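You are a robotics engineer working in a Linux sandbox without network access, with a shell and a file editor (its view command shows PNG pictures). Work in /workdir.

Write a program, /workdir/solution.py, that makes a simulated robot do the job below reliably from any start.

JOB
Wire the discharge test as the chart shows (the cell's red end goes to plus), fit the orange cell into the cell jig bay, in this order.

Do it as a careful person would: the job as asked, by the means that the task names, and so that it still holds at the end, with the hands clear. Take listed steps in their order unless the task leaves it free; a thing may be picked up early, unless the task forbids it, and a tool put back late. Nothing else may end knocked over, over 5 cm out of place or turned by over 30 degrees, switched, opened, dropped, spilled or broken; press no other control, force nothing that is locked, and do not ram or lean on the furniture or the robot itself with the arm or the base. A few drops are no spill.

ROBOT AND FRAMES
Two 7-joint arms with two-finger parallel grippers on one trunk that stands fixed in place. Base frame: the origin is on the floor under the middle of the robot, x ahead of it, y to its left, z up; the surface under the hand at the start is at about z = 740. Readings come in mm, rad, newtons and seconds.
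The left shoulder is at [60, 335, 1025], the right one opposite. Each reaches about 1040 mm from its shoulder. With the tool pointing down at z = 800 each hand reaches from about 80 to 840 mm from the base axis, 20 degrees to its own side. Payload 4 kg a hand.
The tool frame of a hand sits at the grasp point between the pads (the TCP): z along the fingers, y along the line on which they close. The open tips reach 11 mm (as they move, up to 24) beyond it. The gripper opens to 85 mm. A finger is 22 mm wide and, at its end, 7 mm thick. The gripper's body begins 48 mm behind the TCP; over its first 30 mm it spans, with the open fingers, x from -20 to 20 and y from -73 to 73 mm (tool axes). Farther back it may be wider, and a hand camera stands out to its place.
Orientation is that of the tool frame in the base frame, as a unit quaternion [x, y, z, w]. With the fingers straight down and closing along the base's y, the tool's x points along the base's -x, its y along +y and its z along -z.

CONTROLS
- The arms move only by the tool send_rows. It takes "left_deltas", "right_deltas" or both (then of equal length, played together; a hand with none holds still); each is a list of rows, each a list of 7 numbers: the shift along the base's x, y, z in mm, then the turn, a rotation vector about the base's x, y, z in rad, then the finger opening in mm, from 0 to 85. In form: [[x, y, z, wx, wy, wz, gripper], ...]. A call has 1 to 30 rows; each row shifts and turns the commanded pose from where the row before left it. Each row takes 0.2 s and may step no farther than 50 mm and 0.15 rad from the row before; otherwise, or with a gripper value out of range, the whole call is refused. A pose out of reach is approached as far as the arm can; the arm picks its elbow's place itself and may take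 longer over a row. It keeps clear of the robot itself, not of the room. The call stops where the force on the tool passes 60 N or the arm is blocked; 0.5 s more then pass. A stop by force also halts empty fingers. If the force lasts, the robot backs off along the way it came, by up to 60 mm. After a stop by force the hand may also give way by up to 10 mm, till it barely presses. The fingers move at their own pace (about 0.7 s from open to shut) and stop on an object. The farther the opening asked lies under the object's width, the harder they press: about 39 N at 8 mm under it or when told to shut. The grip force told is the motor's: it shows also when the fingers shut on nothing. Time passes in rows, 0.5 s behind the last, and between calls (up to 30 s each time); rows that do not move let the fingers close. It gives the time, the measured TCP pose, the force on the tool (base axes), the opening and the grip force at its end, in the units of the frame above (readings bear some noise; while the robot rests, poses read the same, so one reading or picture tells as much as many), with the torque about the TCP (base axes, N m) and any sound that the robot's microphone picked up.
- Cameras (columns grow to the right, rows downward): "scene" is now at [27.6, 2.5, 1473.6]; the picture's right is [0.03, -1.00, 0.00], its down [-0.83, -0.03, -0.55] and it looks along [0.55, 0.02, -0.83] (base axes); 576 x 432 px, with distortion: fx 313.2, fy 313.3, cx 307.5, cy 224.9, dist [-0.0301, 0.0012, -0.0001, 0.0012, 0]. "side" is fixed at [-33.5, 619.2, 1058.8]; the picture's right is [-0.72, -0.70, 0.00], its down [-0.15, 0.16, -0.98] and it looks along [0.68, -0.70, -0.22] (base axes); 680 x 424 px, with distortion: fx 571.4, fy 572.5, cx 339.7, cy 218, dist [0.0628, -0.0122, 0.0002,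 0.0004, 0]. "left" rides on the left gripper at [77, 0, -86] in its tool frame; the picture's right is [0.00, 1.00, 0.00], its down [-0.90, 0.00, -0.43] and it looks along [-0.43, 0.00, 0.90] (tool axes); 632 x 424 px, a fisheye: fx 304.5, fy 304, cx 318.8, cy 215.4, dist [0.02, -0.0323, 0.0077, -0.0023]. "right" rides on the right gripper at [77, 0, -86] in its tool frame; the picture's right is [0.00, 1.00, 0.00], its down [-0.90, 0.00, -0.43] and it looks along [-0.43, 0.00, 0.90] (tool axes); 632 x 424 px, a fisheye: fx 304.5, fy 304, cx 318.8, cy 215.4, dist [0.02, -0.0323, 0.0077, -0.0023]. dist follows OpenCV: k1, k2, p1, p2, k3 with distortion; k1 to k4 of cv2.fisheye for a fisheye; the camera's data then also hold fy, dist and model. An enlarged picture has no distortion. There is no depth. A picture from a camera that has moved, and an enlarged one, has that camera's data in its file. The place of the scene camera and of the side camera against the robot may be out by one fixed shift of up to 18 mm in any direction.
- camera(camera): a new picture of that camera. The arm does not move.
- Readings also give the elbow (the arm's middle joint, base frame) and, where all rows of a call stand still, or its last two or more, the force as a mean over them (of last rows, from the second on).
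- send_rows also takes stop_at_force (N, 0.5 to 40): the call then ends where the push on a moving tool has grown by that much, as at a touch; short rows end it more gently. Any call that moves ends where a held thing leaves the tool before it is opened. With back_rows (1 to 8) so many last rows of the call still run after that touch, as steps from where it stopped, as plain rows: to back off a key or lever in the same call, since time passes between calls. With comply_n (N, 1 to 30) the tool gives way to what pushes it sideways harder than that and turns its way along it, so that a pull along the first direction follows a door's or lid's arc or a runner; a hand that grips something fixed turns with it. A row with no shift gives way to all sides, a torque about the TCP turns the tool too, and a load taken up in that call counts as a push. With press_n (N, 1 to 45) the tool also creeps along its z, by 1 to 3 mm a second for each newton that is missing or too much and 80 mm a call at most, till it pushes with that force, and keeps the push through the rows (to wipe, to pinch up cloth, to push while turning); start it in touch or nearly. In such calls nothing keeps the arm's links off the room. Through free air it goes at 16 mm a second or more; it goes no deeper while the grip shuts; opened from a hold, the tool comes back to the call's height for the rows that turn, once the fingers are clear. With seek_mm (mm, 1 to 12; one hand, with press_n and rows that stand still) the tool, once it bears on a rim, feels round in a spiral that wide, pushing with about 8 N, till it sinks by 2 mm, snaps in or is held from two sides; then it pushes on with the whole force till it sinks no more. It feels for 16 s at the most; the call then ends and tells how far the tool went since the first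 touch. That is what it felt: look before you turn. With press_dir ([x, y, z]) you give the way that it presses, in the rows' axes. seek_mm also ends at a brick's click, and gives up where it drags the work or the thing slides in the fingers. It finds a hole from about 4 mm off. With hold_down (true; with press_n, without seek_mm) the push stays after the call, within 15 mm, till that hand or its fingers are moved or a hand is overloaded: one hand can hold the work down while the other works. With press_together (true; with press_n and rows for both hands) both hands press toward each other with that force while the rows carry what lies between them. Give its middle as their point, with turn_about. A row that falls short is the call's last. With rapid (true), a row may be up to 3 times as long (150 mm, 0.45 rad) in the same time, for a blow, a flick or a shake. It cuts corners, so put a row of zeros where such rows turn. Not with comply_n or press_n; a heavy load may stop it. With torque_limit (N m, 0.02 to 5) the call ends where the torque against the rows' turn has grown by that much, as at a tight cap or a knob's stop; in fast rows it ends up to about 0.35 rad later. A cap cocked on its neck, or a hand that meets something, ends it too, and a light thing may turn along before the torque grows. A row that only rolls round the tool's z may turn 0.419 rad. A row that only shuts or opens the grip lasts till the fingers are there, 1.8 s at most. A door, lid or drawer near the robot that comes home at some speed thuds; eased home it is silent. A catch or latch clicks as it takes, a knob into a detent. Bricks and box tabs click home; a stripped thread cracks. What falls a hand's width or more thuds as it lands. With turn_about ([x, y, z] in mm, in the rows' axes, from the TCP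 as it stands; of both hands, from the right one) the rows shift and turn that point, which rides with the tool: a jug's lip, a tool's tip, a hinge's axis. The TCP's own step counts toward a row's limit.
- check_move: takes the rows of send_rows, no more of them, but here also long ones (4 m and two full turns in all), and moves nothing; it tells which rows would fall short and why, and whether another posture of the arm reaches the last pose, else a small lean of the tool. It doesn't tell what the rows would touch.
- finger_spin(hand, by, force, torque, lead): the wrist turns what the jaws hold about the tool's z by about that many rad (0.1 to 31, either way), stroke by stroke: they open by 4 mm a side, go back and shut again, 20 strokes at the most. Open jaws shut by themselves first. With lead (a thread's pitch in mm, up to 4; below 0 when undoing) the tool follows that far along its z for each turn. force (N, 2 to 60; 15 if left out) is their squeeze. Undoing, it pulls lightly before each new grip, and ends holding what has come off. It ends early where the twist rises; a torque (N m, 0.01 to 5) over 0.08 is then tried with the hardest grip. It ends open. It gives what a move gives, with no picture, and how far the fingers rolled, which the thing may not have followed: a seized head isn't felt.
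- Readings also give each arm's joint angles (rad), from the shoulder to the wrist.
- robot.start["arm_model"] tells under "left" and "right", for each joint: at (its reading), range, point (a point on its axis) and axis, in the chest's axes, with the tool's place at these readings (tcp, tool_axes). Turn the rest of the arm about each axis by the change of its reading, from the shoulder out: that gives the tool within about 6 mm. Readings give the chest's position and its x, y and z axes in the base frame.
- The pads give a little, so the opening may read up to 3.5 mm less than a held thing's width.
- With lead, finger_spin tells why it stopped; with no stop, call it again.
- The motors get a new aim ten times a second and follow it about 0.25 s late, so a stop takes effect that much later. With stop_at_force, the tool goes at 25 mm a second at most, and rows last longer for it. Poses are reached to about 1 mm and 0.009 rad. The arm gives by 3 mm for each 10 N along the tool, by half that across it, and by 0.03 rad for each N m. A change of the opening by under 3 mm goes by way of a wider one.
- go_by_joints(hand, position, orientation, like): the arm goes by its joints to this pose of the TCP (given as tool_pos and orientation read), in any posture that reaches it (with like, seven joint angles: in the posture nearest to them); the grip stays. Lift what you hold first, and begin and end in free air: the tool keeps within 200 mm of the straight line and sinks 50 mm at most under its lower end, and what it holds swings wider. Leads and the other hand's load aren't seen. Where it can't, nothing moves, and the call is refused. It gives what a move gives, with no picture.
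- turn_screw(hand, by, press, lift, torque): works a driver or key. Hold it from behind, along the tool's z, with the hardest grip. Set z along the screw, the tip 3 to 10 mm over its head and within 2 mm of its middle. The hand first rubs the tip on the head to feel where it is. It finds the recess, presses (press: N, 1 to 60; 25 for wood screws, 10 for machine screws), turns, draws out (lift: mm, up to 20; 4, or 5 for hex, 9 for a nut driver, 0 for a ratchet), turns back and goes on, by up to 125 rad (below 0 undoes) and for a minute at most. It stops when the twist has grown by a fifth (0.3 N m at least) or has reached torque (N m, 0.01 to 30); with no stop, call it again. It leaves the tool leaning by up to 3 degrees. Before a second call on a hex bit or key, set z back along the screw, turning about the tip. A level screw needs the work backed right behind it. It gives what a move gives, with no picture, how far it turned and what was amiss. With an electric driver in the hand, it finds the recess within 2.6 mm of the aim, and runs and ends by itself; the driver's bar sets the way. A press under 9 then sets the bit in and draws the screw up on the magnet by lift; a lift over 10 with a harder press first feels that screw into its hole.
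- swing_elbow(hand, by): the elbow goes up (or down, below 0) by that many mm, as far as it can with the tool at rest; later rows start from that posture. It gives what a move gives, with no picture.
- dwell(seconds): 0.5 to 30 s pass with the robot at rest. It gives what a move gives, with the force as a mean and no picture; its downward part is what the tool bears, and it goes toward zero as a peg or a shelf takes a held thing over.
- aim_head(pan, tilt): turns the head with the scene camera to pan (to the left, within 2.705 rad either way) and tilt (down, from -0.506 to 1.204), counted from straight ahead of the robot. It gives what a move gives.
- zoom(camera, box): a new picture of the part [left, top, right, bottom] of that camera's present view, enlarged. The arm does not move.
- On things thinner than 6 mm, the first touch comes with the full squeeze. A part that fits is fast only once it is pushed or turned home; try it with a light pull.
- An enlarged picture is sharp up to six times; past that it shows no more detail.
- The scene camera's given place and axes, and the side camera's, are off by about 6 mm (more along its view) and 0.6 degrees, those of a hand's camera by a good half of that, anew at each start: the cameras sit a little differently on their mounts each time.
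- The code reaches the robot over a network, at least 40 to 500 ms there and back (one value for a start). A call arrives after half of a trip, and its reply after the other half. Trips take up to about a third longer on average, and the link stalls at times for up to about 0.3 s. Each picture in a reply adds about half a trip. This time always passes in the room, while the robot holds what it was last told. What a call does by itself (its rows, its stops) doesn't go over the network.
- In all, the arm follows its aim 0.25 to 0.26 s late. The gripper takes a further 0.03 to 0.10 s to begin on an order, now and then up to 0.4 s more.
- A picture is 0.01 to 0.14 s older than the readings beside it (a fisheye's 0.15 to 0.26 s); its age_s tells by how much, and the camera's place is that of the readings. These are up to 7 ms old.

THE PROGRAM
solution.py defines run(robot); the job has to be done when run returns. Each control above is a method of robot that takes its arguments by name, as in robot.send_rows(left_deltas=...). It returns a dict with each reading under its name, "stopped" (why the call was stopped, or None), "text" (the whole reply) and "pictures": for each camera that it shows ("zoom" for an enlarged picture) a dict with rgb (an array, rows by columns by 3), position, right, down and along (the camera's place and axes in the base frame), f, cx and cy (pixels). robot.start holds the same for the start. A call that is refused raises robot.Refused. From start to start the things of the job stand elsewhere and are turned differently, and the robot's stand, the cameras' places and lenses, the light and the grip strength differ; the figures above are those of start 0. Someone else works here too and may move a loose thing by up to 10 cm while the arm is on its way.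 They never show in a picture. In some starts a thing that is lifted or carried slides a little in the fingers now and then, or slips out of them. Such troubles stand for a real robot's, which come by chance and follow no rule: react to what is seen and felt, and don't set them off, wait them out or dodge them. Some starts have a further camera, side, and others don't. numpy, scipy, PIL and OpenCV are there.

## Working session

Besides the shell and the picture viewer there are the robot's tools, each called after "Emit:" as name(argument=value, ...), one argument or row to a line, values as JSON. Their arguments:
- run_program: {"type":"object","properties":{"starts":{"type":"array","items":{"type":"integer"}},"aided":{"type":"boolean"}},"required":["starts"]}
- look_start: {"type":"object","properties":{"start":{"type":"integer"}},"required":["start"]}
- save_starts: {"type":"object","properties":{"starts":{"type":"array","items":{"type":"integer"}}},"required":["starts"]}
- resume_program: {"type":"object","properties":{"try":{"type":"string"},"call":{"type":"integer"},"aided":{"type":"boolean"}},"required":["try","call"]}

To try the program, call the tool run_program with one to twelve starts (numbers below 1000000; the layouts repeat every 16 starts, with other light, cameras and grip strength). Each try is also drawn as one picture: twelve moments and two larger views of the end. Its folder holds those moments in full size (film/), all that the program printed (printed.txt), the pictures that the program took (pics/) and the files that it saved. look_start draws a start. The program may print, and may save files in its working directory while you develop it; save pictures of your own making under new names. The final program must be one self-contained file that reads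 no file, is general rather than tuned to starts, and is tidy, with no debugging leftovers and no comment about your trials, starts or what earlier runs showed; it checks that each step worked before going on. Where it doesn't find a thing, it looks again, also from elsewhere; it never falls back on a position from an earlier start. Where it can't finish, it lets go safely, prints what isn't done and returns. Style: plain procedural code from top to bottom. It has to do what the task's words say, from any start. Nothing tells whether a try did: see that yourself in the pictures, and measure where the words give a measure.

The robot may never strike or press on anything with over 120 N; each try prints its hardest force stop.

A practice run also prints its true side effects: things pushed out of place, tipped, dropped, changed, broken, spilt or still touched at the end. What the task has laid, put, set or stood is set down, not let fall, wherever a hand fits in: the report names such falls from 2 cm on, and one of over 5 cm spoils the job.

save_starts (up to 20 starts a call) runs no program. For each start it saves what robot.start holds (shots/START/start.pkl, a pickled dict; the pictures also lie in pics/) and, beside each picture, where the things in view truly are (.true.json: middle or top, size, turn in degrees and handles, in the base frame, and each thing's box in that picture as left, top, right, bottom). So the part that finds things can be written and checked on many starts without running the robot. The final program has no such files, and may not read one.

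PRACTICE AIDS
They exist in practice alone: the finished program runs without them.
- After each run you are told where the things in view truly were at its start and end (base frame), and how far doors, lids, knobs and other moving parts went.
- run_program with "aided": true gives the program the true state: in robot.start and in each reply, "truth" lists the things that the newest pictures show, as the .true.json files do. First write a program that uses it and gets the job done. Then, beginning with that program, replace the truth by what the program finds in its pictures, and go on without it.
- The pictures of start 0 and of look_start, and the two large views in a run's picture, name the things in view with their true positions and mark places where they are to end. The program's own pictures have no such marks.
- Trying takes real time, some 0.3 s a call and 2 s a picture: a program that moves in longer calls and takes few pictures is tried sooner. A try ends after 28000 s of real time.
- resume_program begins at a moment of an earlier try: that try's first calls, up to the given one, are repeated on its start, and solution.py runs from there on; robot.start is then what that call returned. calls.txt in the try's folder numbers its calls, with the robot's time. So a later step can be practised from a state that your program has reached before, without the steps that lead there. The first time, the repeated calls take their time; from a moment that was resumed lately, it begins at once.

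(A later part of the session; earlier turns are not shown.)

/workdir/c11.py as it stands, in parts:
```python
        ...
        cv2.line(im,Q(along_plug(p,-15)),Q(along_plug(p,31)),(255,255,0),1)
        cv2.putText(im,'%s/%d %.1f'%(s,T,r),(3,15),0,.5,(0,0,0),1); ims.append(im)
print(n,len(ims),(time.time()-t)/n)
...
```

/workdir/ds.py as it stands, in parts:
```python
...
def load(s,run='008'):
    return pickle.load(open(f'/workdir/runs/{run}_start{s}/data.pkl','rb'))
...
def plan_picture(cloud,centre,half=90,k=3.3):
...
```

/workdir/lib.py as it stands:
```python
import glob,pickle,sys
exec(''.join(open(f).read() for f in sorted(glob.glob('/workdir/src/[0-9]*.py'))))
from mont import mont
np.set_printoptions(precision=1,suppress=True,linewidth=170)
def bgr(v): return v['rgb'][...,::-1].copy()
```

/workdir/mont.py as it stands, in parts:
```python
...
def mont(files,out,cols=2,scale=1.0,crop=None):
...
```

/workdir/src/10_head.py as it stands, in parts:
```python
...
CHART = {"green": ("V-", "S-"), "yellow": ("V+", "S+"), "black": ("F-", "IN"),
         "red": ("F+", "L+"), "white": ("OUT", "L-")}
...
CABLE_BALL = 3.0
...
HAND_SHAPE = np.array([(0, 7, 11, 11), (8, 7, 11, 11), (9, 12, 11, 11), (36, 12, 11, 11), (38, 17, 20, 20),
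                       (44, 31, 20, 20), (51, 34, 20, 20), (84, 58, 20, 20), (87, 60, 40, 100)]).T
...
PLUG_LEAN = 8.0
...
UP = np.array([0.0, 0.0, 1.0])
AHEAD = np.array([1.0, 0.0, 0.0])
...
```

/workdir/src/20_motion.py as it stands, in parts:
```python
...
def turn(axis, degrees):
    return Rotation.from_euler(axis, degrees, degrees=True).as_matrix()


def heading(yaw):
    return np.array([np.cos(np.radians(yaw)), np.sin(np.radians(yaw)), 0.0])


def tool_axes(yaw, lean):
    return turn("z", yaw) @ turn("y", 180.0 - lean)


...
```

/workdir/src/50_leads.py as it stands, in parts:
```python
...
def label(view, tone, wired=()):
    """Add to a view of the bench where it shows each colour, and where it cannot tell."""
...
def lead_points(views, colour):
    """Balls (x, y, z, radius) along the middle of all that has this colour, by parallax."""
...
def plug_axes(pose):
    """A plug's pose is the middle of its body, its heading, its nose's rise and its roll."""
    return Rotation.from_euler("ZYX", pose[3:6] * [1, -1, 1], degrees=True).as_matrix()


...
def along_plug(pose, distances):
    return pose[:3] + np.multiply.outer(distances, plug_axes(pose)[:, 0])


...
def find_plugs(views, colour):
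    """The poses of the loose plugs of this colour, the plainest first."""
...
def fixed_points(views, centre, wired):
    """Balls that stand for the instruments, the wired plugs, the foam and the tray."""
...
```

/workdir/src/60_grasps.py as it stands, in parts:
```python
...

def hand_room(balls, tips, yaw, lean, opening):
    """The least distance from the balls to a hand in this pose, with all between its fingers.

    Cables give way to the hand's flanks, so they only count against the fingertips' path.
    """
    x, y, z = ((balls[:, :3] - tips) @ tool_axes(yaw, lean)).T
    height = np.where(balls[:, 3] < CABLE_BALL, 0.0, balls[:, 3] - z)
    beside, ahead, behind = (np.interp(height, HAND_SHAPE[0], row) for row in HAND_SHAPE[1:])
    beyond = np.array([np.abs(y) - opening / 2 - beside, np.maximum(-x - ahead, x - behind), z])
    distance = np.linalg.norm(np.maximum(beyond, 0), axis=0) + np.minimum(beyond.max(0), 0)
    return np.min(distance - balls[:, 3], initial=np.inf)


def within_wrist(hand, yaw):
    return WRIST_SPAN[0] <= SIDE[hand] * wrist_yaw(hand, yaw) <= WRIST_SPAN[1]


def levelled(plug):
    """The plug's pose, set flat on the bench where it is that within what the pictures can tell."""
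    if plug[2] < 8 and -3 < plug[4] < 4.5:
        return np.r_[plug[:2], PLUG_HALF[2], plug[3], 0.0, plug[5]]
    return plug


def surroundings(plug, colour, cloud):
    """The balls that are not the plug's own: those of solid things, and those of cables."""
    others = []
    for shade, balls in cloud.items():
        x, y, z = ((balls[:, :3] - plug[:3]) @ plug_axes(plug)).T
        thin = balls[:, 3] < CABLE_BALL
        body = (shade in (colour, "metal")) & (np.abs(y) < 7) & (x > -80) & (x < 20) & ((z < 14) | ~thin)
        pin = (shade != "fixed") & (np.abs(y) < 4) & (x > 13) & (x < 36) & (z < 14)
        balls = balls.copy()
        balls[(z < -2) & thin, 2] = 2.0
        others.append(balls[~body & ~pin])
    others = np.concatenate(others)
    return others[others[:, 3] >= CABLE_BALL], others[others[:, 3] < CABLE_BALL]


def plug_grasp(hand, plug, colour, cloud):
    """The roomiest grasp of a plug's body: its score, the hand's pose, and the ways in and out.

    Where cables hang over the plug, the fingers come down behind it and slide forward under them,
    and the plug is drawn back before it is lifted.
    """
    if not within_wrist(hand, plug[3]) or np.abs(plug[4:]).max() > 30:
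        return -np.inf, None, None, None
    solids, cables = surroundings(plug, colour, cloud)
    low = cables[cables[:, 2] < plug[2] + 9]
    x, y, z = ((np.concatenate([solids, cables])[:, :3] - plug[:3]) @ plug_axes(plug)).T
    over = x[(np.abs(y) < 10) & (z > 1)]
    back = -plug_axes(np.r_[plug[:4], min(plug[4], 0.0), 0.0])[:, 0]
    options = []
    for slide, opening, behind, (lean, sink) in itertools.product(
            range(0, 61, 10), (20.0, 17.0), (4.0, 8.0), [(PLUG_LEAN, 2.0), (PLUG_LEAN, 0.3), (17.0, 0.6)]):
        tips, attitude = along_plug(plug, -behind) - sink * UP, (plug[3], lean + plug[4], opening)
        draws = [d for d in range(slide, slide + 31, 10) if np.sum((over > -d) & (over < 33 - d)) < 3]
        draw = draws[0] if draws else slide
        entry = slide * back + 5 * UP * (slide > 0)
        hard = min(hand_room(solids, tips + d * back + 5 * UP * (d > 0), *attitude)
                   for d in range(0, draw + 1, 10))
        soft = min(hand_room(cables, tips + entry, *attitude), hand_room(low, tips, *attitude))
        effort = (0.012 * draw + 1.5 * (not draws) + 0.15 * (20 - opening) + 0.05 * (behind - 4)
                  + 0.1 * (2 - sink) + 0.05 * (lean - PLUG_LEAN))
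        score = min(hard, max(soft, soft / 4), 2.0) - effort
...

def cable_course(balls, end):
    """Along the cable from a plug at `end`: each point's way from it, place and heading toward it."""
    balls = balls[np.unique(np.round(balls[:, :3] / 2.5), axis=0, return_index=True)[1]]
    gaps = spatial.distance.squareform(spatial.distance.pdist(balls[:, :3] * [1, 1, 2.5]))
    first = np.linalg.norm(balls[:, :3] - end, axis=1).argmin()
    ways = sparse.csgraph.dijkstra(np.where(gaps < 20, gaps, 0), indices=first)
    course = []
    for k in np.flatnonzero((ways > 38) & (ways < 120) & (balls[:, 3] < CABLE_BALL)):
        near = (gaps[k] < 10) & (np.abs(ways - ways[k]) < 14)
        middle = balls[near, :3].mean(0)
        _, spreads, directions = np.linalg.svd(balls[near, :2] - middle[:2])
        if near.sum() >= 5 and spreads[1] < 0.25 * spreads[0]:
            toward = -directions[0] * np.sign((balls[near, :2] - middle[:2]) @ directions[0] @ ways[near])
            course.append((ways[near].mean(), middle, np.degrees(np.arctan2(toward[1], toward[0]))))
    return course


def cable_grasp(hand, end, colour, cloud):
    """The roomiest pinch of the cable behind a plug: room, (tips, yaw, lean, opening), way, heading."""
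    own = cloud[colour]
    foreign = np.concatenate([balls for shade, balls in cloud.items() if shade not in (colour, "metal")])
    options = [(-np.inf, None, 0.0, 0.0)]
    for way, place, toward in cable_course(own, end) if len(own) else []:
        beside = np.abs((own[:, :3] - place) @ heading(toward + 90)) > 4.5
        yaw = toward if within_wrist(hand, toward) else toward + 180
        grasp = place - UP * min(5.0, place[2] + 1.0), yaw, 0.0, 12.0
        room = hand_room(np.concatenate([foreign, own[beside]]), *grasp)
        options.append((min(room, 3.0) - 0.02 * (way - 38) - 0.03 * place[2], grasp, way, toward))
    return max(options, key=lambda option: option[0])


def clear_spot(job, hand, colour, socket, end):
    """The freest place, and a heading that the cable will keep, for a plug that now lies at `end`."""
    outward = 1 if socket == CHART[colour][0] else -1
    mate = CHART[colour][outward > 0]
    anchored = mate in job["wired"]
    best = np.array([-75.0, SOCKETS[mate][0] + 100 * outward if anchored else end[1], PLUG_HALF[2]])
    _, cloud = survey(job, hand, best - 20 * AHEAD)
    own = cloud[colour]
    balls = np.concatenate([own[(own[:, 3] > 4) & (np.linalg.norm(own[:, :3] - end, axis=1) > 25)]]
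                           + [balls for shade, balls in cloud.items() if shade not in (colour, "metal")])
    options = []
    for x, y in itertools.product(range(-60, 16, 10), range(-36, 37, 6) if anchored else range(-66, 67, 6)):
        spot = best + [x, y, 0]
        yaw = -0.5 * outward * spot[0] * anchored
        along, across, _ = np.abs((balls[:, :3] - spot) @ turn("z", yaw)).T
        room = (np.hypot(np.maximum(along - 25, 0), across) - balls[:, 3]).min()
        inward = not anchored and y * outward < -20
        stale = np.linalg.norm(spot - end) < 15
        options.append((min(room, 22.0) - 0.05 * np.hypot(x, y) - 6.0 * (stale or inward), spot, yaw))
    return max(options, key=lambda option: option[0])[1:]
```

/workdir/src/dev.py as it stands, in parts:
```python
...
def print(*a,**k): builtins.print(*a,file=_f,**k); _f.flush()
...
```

View /workdir/v/a.png

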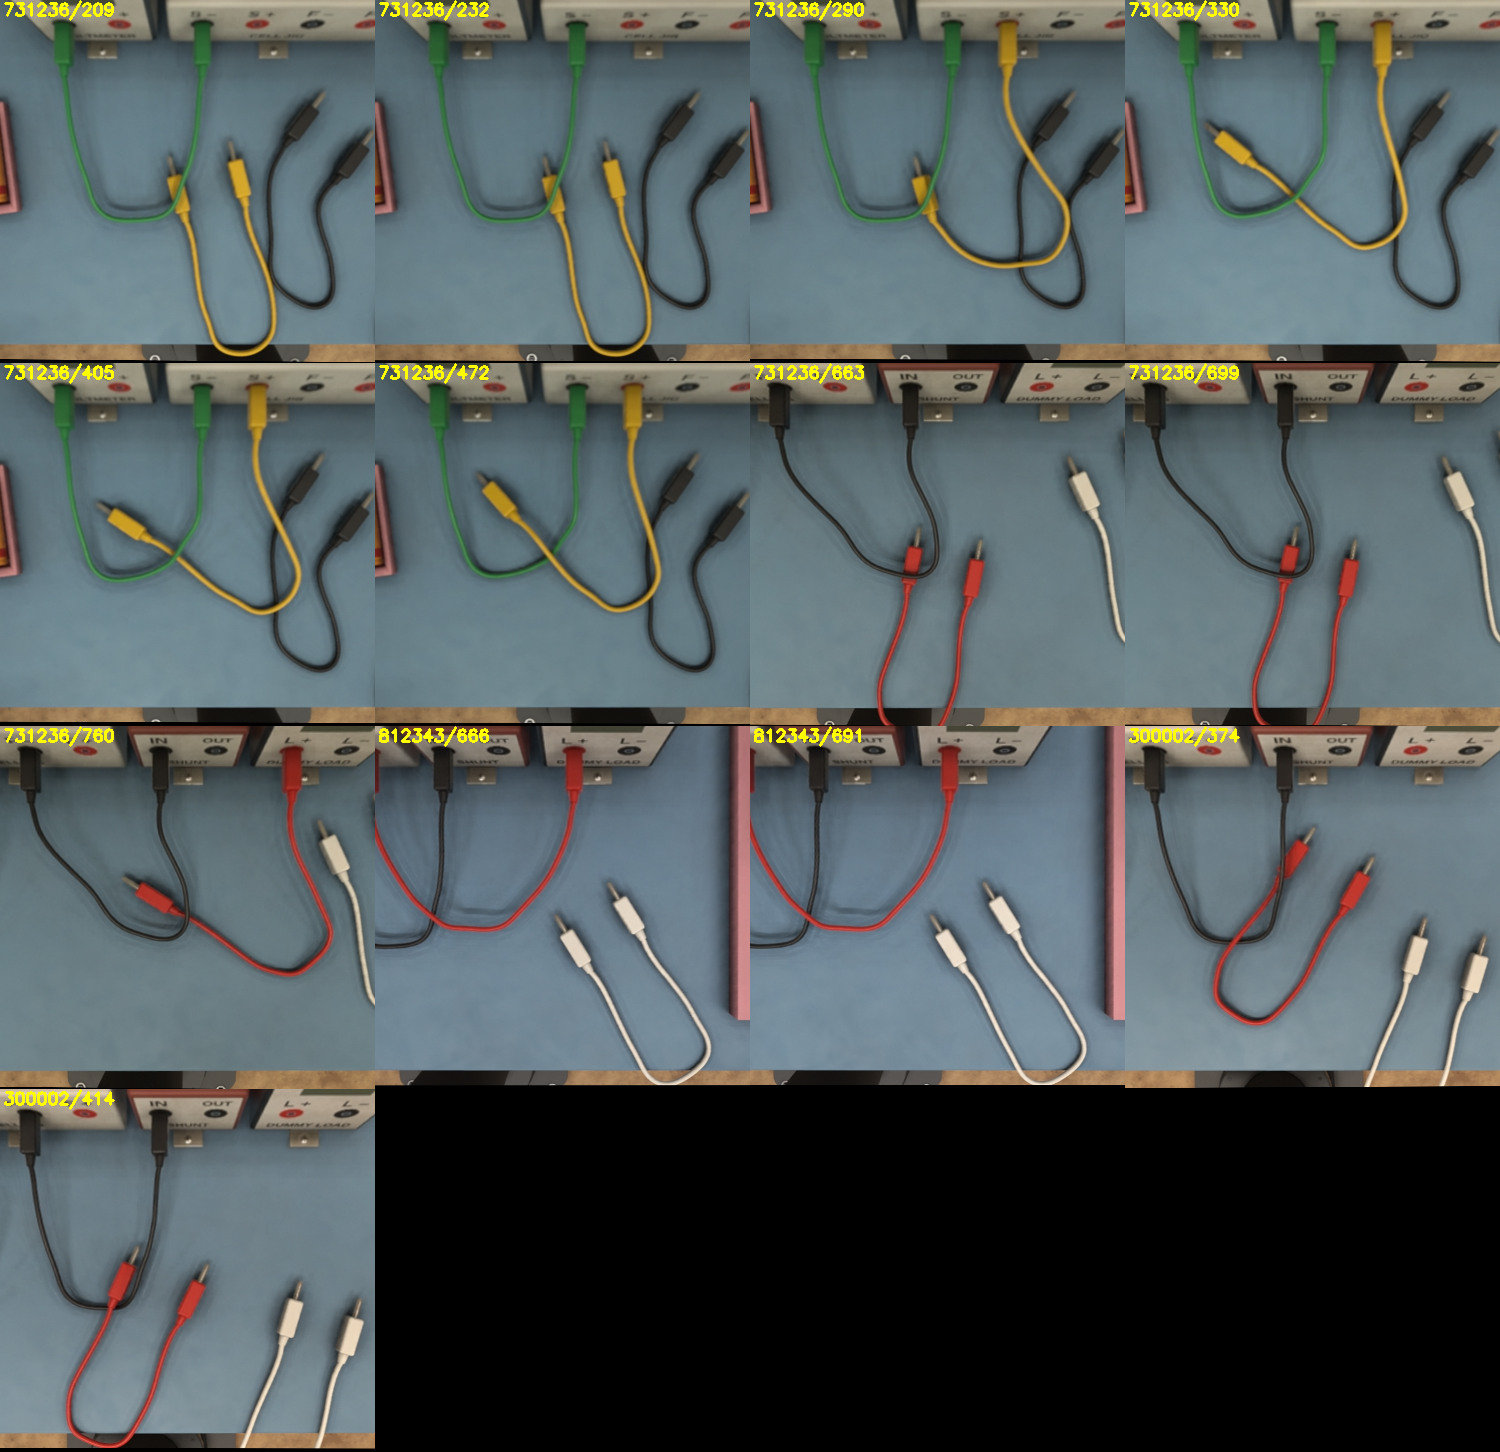

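```bash
cd /workdir && grep -nE " (24[0-9]|25[0-9])\.[0-9] s" runs/012_start600006/calls.txt | cut -c1-100; ls runs/012_start600006/pics | sed -n 45,80p | tr '\n' ' '; echo; cat runs/01[12]_start*/out.txt | grep "pushed" | sed -E 's/.*pushed (\w+) \[ *([^ ]+) .*/\1 \2/' | sort -k1,1 -k2,2n | awk '{k=$1" "int($2+10.5)-10; c[k]++} END{for(k in c) print k,c[k]}' | sort -k1,1 -k2,2n
```

```text
138:138 241.3 s send_rows
139:139 242.5 s send_rows
140:140 244.1 s send_rows
141:141 245.2 s send_rows
142:142 246.3 s send_rows
143:143 248.0 s send_rows
144:144 248.3 s zoom
145:145 250.6 s send_rows
146:146 252.4 s send_rows
147:147 252.7 s zoom
148:148 255.7 s send_rows
149:149 256.8 s send_rows
150:150 258.9 s send_rows
151:151 259.2 s zoom
060_zoom.json 060_zoom.png 063_zoom.json 063_zoom.png 065_zoom.json 065_zoom.png 068_zoom.json 068_zoom.png 097_zoom.json 097_zoom.png 099_zoom.json 099_zoom.png 102_zoom.json 102_zoom.png 104_zoom.json 104_zoom.png 106_zoom.json 106_zoom.png 133_zoom.json 133_zoom.png 135_zoom.json 135_zoom.png 138_zoom.json 138_zoom.png 140_zoom.json 140_zoom.png 142_zoom.json 142_zoom.png 145_zoom.json 145_zoom.png 173_zoom.json 173_zoom.png 176_zoom.json 176_zoom.png 181_zoom.json 181_zoom.png 
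False -4 1
False -3 1
False -2 1
False 2 1
True -2 3
True -1 30
True 0 151
True 1 53
True 2 2
```

```bash
cd /workdir && python3 - <<'EOF'
from ds import *
ims=[]
for s,t0,t1 in(('600006',245,266),('700007',240,250)):
    for x in load(s,'012'):
        if t0<x[1]<t1:
            for v in (x[4] if x[0]=='survey' else [x[4]]):
                im=bgr(v); im=cv2.resize(im,(480,int(480*im.shape[0]/im.shape[1]))); cv2.putText(im,'%s %.0f'%(s,x[1]),(3,15),0,.55,(0,255,255),2); ims.append(im)
mont(ims,'v/a.png',3,1)
EOF
```

```text
(no output)
```

View /workdir/v/a.png

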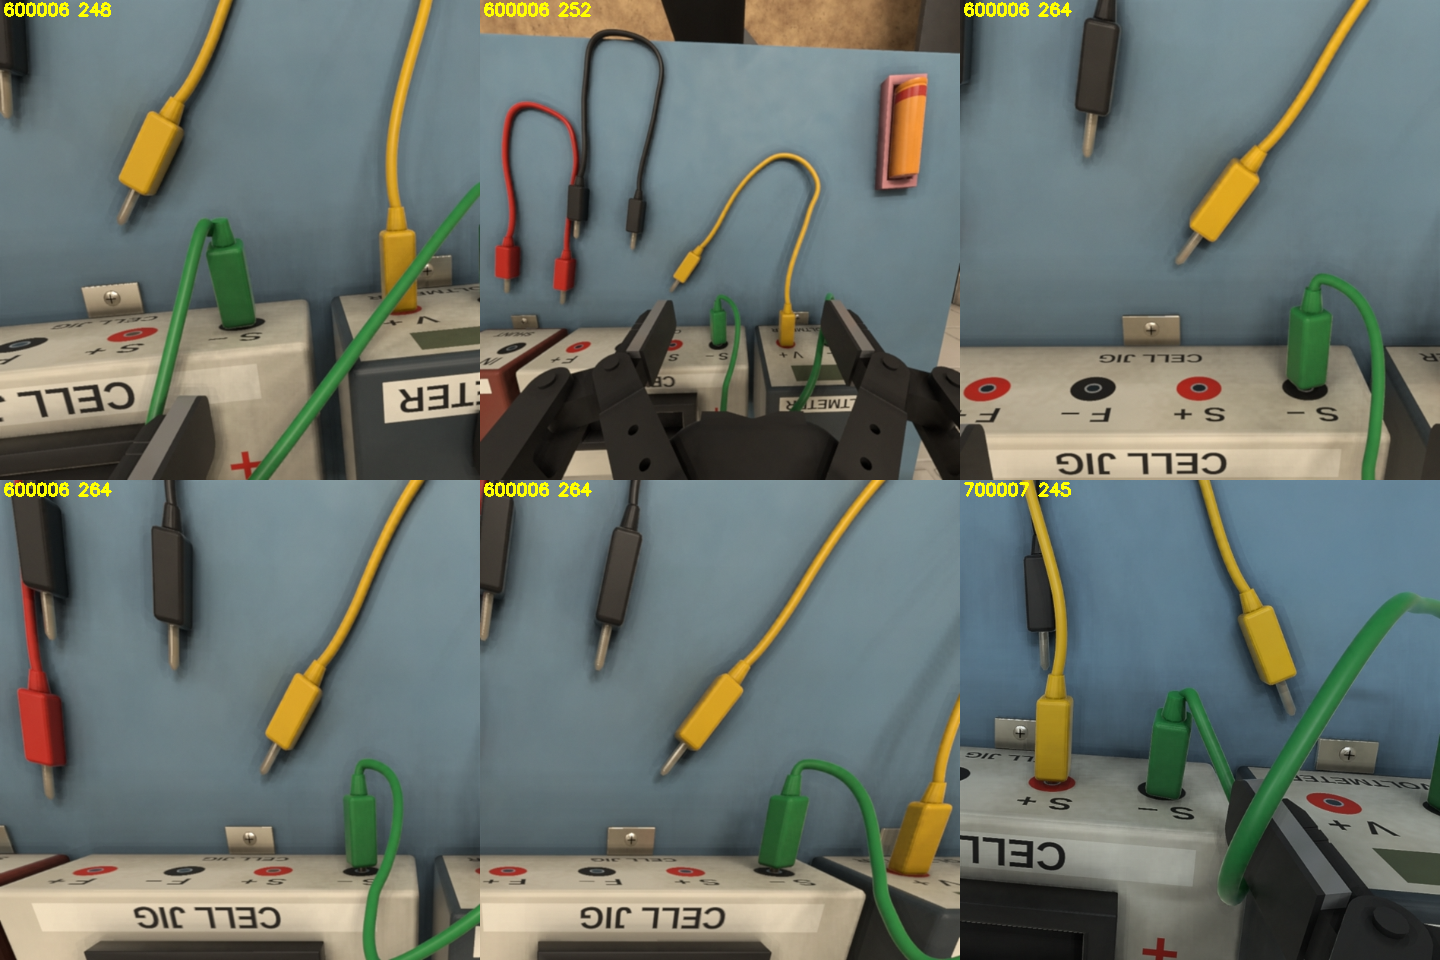

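```bash
cd /workdir && cat > c14.py <<'EOF'
from ds import *
import os,multiprocessing as mp
cv2.setNumThreads(1)
def one(name):
    run,s=name.split('_start'); f=f'/tmp/cl/{name}.pkl'
    if os.path.exists(f): return
    out=[];prev=None;seen=[]
    for x in load(s,run):
        if x[0]=='ends': prev=x
        if x[0]!='survey' or prev is None: continue
        col=prev[3]; prev=None; h=x[2]; W=x[6]; c=x[3]+12*AHEAD
        if any(k==(col,W) and np.linalg.norm(c-d)<4 for k,d in seen): continue
        seen.append(((col,W),c))
        vs=[label(dict(v),x[5],W) for v in x[4]]
        cloud={k:lead_points(vs,k) for k in (*CHART,'metal')}; cloud['fixed']=fixed_points(vs,c,W)
        P=[levelled(p) for p in find_plugs(vs,col) if np.linalg.norm(p[:3]-c)<20]
        out.append((s,x[1],col,h,c,P,cloud,W))
    pickle.dump(out,open(f,'wb'))
os.makedirs('/tmp/cl',exist_ok=True)
names=[os.path.basename(d) for r in sys.argv[1:] for d in sorted(glob.glob(f'/workdir/runs/{r}_start*'))]
with mp.Pool(2) as p: p.map(one,names,1)
EOF
export OMP_NUM_THREADS=1 OPENBLAS_NUM_THREADS=1; time timeout 570 python3 c14.py 012 011; ls /tmp/cl | wc -l
```

```text
22
real	9m30.058s
user	0m1.106s
sys	0m0.240s
```

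```bash
cd /workdir && (OMP_NUM_THREADS=1 OPENBLAS_NUM_THREADS=1 python3 c14.py 012 011 >/dev/null 2>&1 &) ; cp src/60_grasps.py /tmp/60_old.py; cp src/70_wiring.py /tmp/70_old2.py; python3 - <<'EOF'
p='src/60_grasps.py'; s=open(p).read()
a=s.index('def hand_room'); b=s.index('def within_wrist')
s=s[:a]+'''def hand_gaps(balls, tips, yaw, lean, opening):
    """Each ball's distance from a hand in this pose, with all between its fingers.

    Cables give way to the hand's flanks, so they only count against the fingertips' path.
    """
    x, y, z = ((balls[:, :3] - tips) @ tool_axes(yaw, lean)).T
    height = np.where(balls[:, 3] < CABLE_BALL, 0.0, balls[:, 3] - z)
    beside, ahead, behind = (np.interp(height, HAND_SHAPE[0], row) for row in HAND_SHAPE[1:])
    beyond = np.array([np.abs(y) - opening / 2 - beside, np.maximum(-x - ahead, x - behind), z])
    distance = np.linalg.norm(np.maximum(beyond, 0), axis=0) + np.minimum(beyond.max(0), 0)
    return distance - balls[:, 3]


def grasp_room(balls, grasp, entry, softness):
    """The room that the open fingers have as they come down `entry` away from a grasp and close in.

    A cable on the bench that they brush counts by `softness`. One that hangs must never get
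    between them, where it would hook on a finger.
    """
    tips, *attitude = grasp
    thin = balls[:, 3] < CABLE_BALL
    solids, cables = balls[~thin], balls[thin]
    path = np.linspace(tips + entry, tips + entry[2] * UP, 1 + int(np.hypot(*entry[:2]) / 12))
    hard = min(hand_gaps(solids, place, *attitude).min(initial=np.inf) for place in [*path, tips])
    gaps = hand_gaps(cables, tips + entry, *attitude)
    passed_over = cables[:, 2] < tips[2] + entry[2] + 4
    gaps[passed_over] = np.minimum(gaps[passed_over], hand_gaps(cables[passed_over], tips, *attitude))
    weights = np.where(gaps > 0, 1.0, np.where(cables[:, 2] > tips[2] + 11, 1.5, softness))
    return min(hard, (gaps * weights).min(initial=2.0))


def entries(yaw, rise_behind):
    """Offsets from a grasp at which the fingers may come down, the shortest first."""
    offsets = [-behind * heading(yaw) + beside * heading(yaw + 90)
               + UP * (12 if beside else 5 * (behind != 0)) + UP * max(behind * rise_behind, 0)
               for behind in range(-20, 61, 10) for beside in (0, -12, 12, -22, 22, -32, 32)]
    return sorted(offsets, key=np.linalg.norm)


'''+s[b:]
a=s.index('def surroundings'); b=s.index('def cable_course')
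s=s[:a]+'''def surroundings(plug, colour, cloud):
    """The balls near a plug that are not its own."""
    others = []
    for shade, balls in cloud.items():
        x, y, z = ((balls[:, :3] - plug[:3]) @ plug_axes(plug)).T
        thin = balls[:, 3] < CABLE_BALL
        body = (shade in (colour, "metal")) & (np.abs(y) < 7) & (x > -80) & (x < 20) & ((z < 14) | ~thin)
        pin = (shade != "fixed") & (np.abs(y) < 4) & (x > 13) & (x < 36) & (z < 14)
        balls = balls.copy()
        balls[(z < -2) & thin, 2] = 2.0
        others.append(balls[~body & ~pin & (np.hypot(x, y) < 125)])
    return np.concatenate(others)


def way_out(plug, balls, entry):
    """The shift that brings a held plug out from under what hangs over it, and whether it does."""
    axes = plug_axes(np.r_[plug[:4], min(plug[4], 0.0), 0.0])
    shifts = [entry + (6 - min(entry[2], 6)) * UP - back * axes[:, 0] for back in range(0, 41, 10)]
    for by in shifts:
        x, y, z = ((balls[:, :3] - plug[:3] - by * [1, 1, 0]) @ axes).T
        if np.sum((x > 0) & (x < 33) & (np.abs(y) < 10) & (z > 1)) < 3:
            return by, True
    return shifts[0], False


def plug_grasp(hand, plug, colour, cloud):
    """The roomiest grasp of a plug's body: its score, the hand's pose, and the ways in and out."""
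    best = -np.inf, None, None, None
    if not within_wrist(hand, plug[3]) or np.abs(plug[4:]).max() > 30:
        return best
    balls = surroundings(plug, colour, cloud)
    for entry in entries(plug[3], -np.tan(np.radians(plug[4]))):
        leaving, clear = way_out(plug, balls, entry)
        for opening, behind, (lean, sink) in itertools.product(
                (20.0, 17.0), (4.0, 8.0), [(PLUG_LEAN, 2.0), (PLUG_LEAN, 0.3), (17.0, 0.6)]):
            effort = (0.02 * np.linalg.norm(entry) + 0.012 * np.linalg.norm(leaving - entry) + 1.5 * (not clear)
                      + 0.15 * (20 - opening) + 0.05 * (behind - 4 + lean - PLUG_LEAN) + 0.1 * (2 - sink))
            if 2.0 - effort > best[0]:
                grasp = along_plug(plug, -behind) - sink * UP, plug[3], lean + plug[4], opening
                score = grasp_room(balls, grasp, entry, 0.25) - effort
                best = max(best, (score, grasp, entry, leaving), key=lambda option: option[0])
    return best


'''+s[b:]
a=s.index('def cable_grasp'); b=s.index('def clear_spot')
s=s[:a]+'''def cable_grasp(hand, end, colour, cloud, wanted_way):
    """The roomiest pinch of the cable behind a plug.

    It gives the score, the hand's pose, the way in, the length from there to the plug, and the
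    cable's heading toward the plug.
    """
    own = cloud[colour]
    foreign = np.concatenate([balls for shade, balls in cloud.items() if shade not in (colour, "metal")])
    best = -np.inf, None, None, 0.0, 0.0
    for way, place, toward in cable_course(own, end) if len(own) else []:
        beside = np.abs((own[:, :3] - place) @ heading(toward + 90)) > 4.5
        balls = np.concatenate([foreign, own[beside]])
        balls = balls[np.linalg.norm(balls[:, :2] - place[:2], axis=1) < 100]
        yaw = toward if within_wrist(hand, toward) else toward + 180
        grasp = place - UP * min(5.0, place[2] + 1.0), yaw, 0.0, 12.0
        for entry in entries(toward, 0.0)[:19]:
            effort = 0.02 * abs(way - wanted_way) + 0.03 * place[2] + 0.04 * np.linalg.norm(entry)
            if 2.0 - effort > best[0]:
                score = grasp_room(balls, grasp, entry, 1.0) - effort
                best = max(best, (score, grasp, entry, way, toward), key=lambda option: option[0])
    return best


'''+s[b:]
open(p,'w').write(s)
EOF
cat > c15.py <<'EOF'
from ds import *
import time
ims=[];n=0;t=time.time();lim=float(sys.argv[1])
for f in sorted(glob.glob('/tmp/cl/*.pkl')):
  for s,T,col,h,c,P,cloud,W in pickle.load(open(f,'rb')):
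    if not P: continue
    n+=1; p=P[0]
    if not within_wrist(h,p[3]): h='left' if h=='right' else 'right'
    r,g,e,o=plug_grasp(h,p,col,cloud)
    if r<lim:
        loc=lambda v:'(%.0f,%.0f)'%tuple((v@turn('z',p[3]))[:2]*[-1,1])
        q=cable_grasp(h,p[:3],col,cloud,38) if r<0 else None
        print('%s(%d) %d %s (%.0f,%.0f,%.0f y%.0f p%.0f) %.1f'%(s,int(s)%16,T,col,*p[:5],r),g and 'o%.0f l%.0f %s %s'%(g[3],g[2]-p[4],loc(e),loc(o)),'' if q is None else 'pinch %.1f w%.0f %s'%(q[0],q[3],q[2]))
        if len(sys.argv)>2 and (s+'/%d'%T in sys.argv[2:]):
            im,Q=plan_picture({k:B for k,B in cloud.items() if k!='fixed'},c-20*AHEAD,70,2.6)
            for q in cloud['fixed'][cloud['fixed'][:,2]<40]: cv2.circle(im,Q(q),1,(255,0,255),-1)
            cv2.line(im,Q(along_plug(p,-15)),Q(along_plug(p,31)),(255,255,0),1)
            if g:
              for sd in(-1,1):
                cv2.polylines(im,[np.array([Q(g[0]+e+turn('z',g[1])@[a,sd*(g[3]/2+b),0]) for a,b in((-11,0),(11,0),(11,7),(-11,7))])],True,(255,0,0),1)
            cv2.putText(im,'%s/%d %.1f'%(s,T,r),(3,15),0,.5,(0,0,0),1); ims.append(im)
print(n,len(ims),(time.time()-t)/n)
if ims: mont(ims,'v/a.png',4,1)
EOF
sleep 60; python3 c15.py 1.7
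```

```text
20(4) 176 yellow (-125,77,6 y15 p0) 1.2 o20 l8 (30,-0) (50,-0) 
20(4) 238 yellow (-94,19,6 y-54 p0) 1.7 o20 l8 (-0,0) (10,-0) 
20(4) 395 red (-131,-114,6 y-11 p0) 1.2 o20 l8 (20,-0) (50,-0) 
20(4) 702 red (-82,-108,12 y62 p-11) 1.6 o20 l8 (-20,-0) (-20,-0) 
20(4) 742 red (-87,-101,9 y70 p-10) 1.6 o20 l8 (-20,0) (-20,0) 
20(4) 844 red (-99,-102,10 y88 p-11) -1.5 o20 l8 (-20,0) (-0,0) pinch 1.3 w43 [0. 0. 0.]
20(4) 950 white (-59,-267,6 y-36 p0) 1.3 o20 l17 (-0,0) (-0,0) 
20(4) 1019 red (-85,-130,9 y78 p-15) 0.4 o17 l8 (-0,0) (29,0) 
24(8) 222 yellow (-62,55,6 y-0 p0) 1.5 o20 l8 (-0,-22) (-0,-22) 
25(9) 171 yellow (-97,60,6 y1 p0) 1.5 o20 l8 (0,-22) (0,-22) 
26(10) 489 red (-114,-95,6 y66 p0) 1.4 o20 l8 (10,-0) (40,0) 
27(11) 193 yellow (-93,67,6 y-6 p0) 1.5 o20 l8 (-0,-22) (-0,-22) 
27(11) 487 red (-73,-124,6 y2 p0) 1.7 o20 l8 (0,-12) (0,-12) 
28(12) 176 yellow (-80,82,6 y24 p0) 1.6 o20 l8 (-10,12) (-10,12) 
29(13) 184 yellow (-123,58,6 y-5 p0) 1.6 o20 l8 (20,0) (20,0) 
30(14) 249 yellow (-52,38,6 y-28 p0) 1.3 o17 l8 (-10,0) (-10,0) 
30(14) 467 red (-68,-115,6 y40 p0) 1.4 o20 l8 (20,-22) (20,-22) 
31(15) 191 yellow (-105,74,6 y6 p0) 0.8 o20 l8 (50,0) (70,0) 
32(0) 102 green (-124,117,6 y-4 p0) 0.0 o20 l8 (-0,0) (-0,0) 
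32(0) 237 yellow (-55,69,6 y-27 p0) 1.5 o20 l8 (-0,22) (-0,22) 
32(0) 521 red (-82,-130,6 y6 p0) 1.7 o20 l8 (0,-12) (0,-12) 
32(0) 727 white (-54,-270,6 y-37 p0) 1.1 o20 l17 (-0,0) (-0,0) 
38(6) 220 yellow (-72,76,6 y1 p0) 1.7 o20 l8 (0,12) (0,12) 
38(6) 350 black (-121,-63,6 y-13 p0) -1.5 o20 l8 (0,12) (0,12) pinch 1.0 w83 [0. 0. 0.]
38(6) 478 red (-69,-133,6 y-14 p0) 1.7 o20 l8 (-0,-12) (-0,-12) 
38(6) 540 red (-57,-102,6 y37 p0) 1.3 o20 l8 (-20,12) (-20,12) 
100003(3) 189 yellow (-68,56,5 y-2 p5) 1.5 o20 l8 (-0,-22) (-0,-22) 
100003(3) 257 yellow (-47,47,6 y-23 p0) -0.3 o20 l17 (-10,-12) (-10,-12) pinch 0.9 w49 [-6.  14.4 12. ]
100003(3) 795 yellow (-47,47,6 y-23 p0) -0.8 o20 l17 (-10,-12) (-10,-12) pinch 0.9 w48 [-5.8 14.5 12. ]
100004(4) 222 yellow (-124,77,6 y15 p0) 1.2 o20 l8 (30,0) (50,0) 
100004(4) 495 red (-131,-115,6 y-11 p0) -3.4 o20 l8 (20,-0) (50,-0) pinch 1.9 w39 [0. 0. 0.]
100004(4) 784 white (-61,-265,6 y-37 p0) 1.3 o20 l17 (-0,0) (-0,0) 
200001(1) 197 yellow (-127,63,6 y28 p0) 1.5 o20 l8 (10,0) (30,0) 
200001(1) 477 red (-108,-98,6 y62 p0) 1.5 o20 l8 (-20,12) (-20,12) 
200001(1) 544 white (-76,-216,6 y-11 p0) 1.7 o20 l8 (0,-12) (0,-12) 
300002(2) 74 green (-136,110,6 y-10 p0) -1.5 o20 l8 (-0,0) (-0,0) pinch 1.2 w77 [0. 0. 0.]
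300002(2) 225 yellow (-51,37,6 y-32 p0) 0.9 o17 l8 (-10,-0) (-10,-0) 
300002(2) 382 red (-76,-119,6 y-33 p0) 1.5 o20 l8 (-20,-12) (-20,-12) 
300002(2) 422 red (-124,-82,6 y-24 p0) -2.1 o20 l8 (10,0) (10,0) pinch 1.7 w46 [0. 0. 0.]
400005(5) 178 yellow (-95,66,6 y-5 p0) 1.5 o20 l8 (-0,-22) (-0,-22) 
400005(5) 402 red (-155,-155,6 y-16 p0) -0.1 o20 l8 (-0,0) (-0,0) pinch 1.5 w56 [0. 0. 0.]
400005(5) 456 red (-104,-103,6 y58 p0) 1.3 o20 l8 (20,-0) (40,-0) 
400005(5) 613 white (-63,-210,6 y-11 p0) 1.5 o20 l8 (0,-22) (0,-22) 
400005(5) 669 white (-68,-161,6 y39 p0) 1.2 o20 l17 (-10,-0) (-10,-0) 
500019(3) 200 yellow (-68,56,6 y-2 p0) 1.5 o20 l8 (-0,-22) (-0,-22) 
500019(3) 273 yellow (-47,47,6 y-23 p0) -0.9 o20 l17 (-10,-12) (-10,-12) pinch 0.9 w50 [-6.  14.4 12. ]
500019(3) 838 yellow (-47,47,6 y-23 p0) -1.1 o20 l17 (-10,-12) (-10,-12) pinch 0.9 w49 [-6.  14.4 12. ]
600006(6) 203 yellow (-73,75,6 y1 p0) 1.7 o20 l8 (0,12) (0,12) 
600006(6) 396 black (-121,-63,6 y-13 p0) -1.2 o20 l8 (-0,0) (-0,0) pinch 1.0 w82 [0. 0. 0.]
600006(6) 513 red (-70,-133,6 y-14 p0) 1.7 o20 l8 (-0,-12) (-0,-12) 
600006(6) 565 red (-55,-101,6 y36 p0) -0.0 o20 l17 (50,-0) (70,-0) pinch 1.7 w49 [0. 0. 0.]
700007(7) 83 green (-144,136,6 y-16 p0) 0.0 o20 l8 (-0,0) (-0,0) 
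700007(7) 187 yellow (-72,55,6 y-13 p0) 1.5 o20 l8 (0,-22) (0,-22) 
731236(4) 221 yellow (-125,77,6 y15 p0) 1.2 o20 l8 (30,0) (50,-0) 
731236(4) 301 yellow (-126,80,5 y19 p-7) -2.8 o20 l8 (20,-0) (50,-0) pinch 1.8 w41 [0. 0. 0.]
731236(4) 674 red (-132,-114,6 y-11 p0) -3.4 o20 l8 (20,-0) (50,-0) pinch 1.8 w41 [0. 0. 0.]
731236(4) 955 white (-59,-266,6 y-36 p0) 1.3 o20 l17 (-0,0) (-0,0) 
812343(7) 86 green (-144,136,6 y-16 p0) -0.0 o20 l8 (-0,0) (-0,0) pinch 1.8 w40 [0. 0. 0.]
812343(7) 194 yellow (-72,55,6 y-12 p0) 1.5 o20 l8 (-0,-22) (-0,-22) 
812343(7) 314 yellow (-52,44,6 y-27 p0) 0.5 o20 l17 (10,12) (40,12) 
812343(7) 376 yellow (-125,59,6 y-68 p0) 1.7 o20 l8 (0,-12) (0,-12) 
812343(7) 701 white (-121,-254,6 y31 p0) 1.7 o20 l8 (-0,-12) (-0,-12) 
812343(7) 772 white (-111,-147,6 y63 p0) 1.3 o20 l8 (-20,-0) (0,-0) 
900000(0) 77 green (-124,118,6 y-4 p0) 0.1 o20 l8 (-0,0) (-0,0) 
900000(0) 177 yellow (-55,68,6 y-25 p0) 1.5 o20 l8 (-0,22) (-0,22) 
900000(0) 397 red (-82,-130,6 y6 p0) 1.7 o20 l8 (0,-12) (0,-12) 
900000(0) 548 white (-54,-270,6 y-37 p0) 1.1 o20 l17 (-0,0) (-0,0) 
999995(11) 206 yellow (-93,67,6 y-6 p0) 1.5 o20 l8 (0,-22) (0,-22) 
999995(11) 459 red (-73,-124,6 y2 p0) 1.7 o20 l8 (-0,-12) (-0,-12) 
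256 0 0.333932020701468
```

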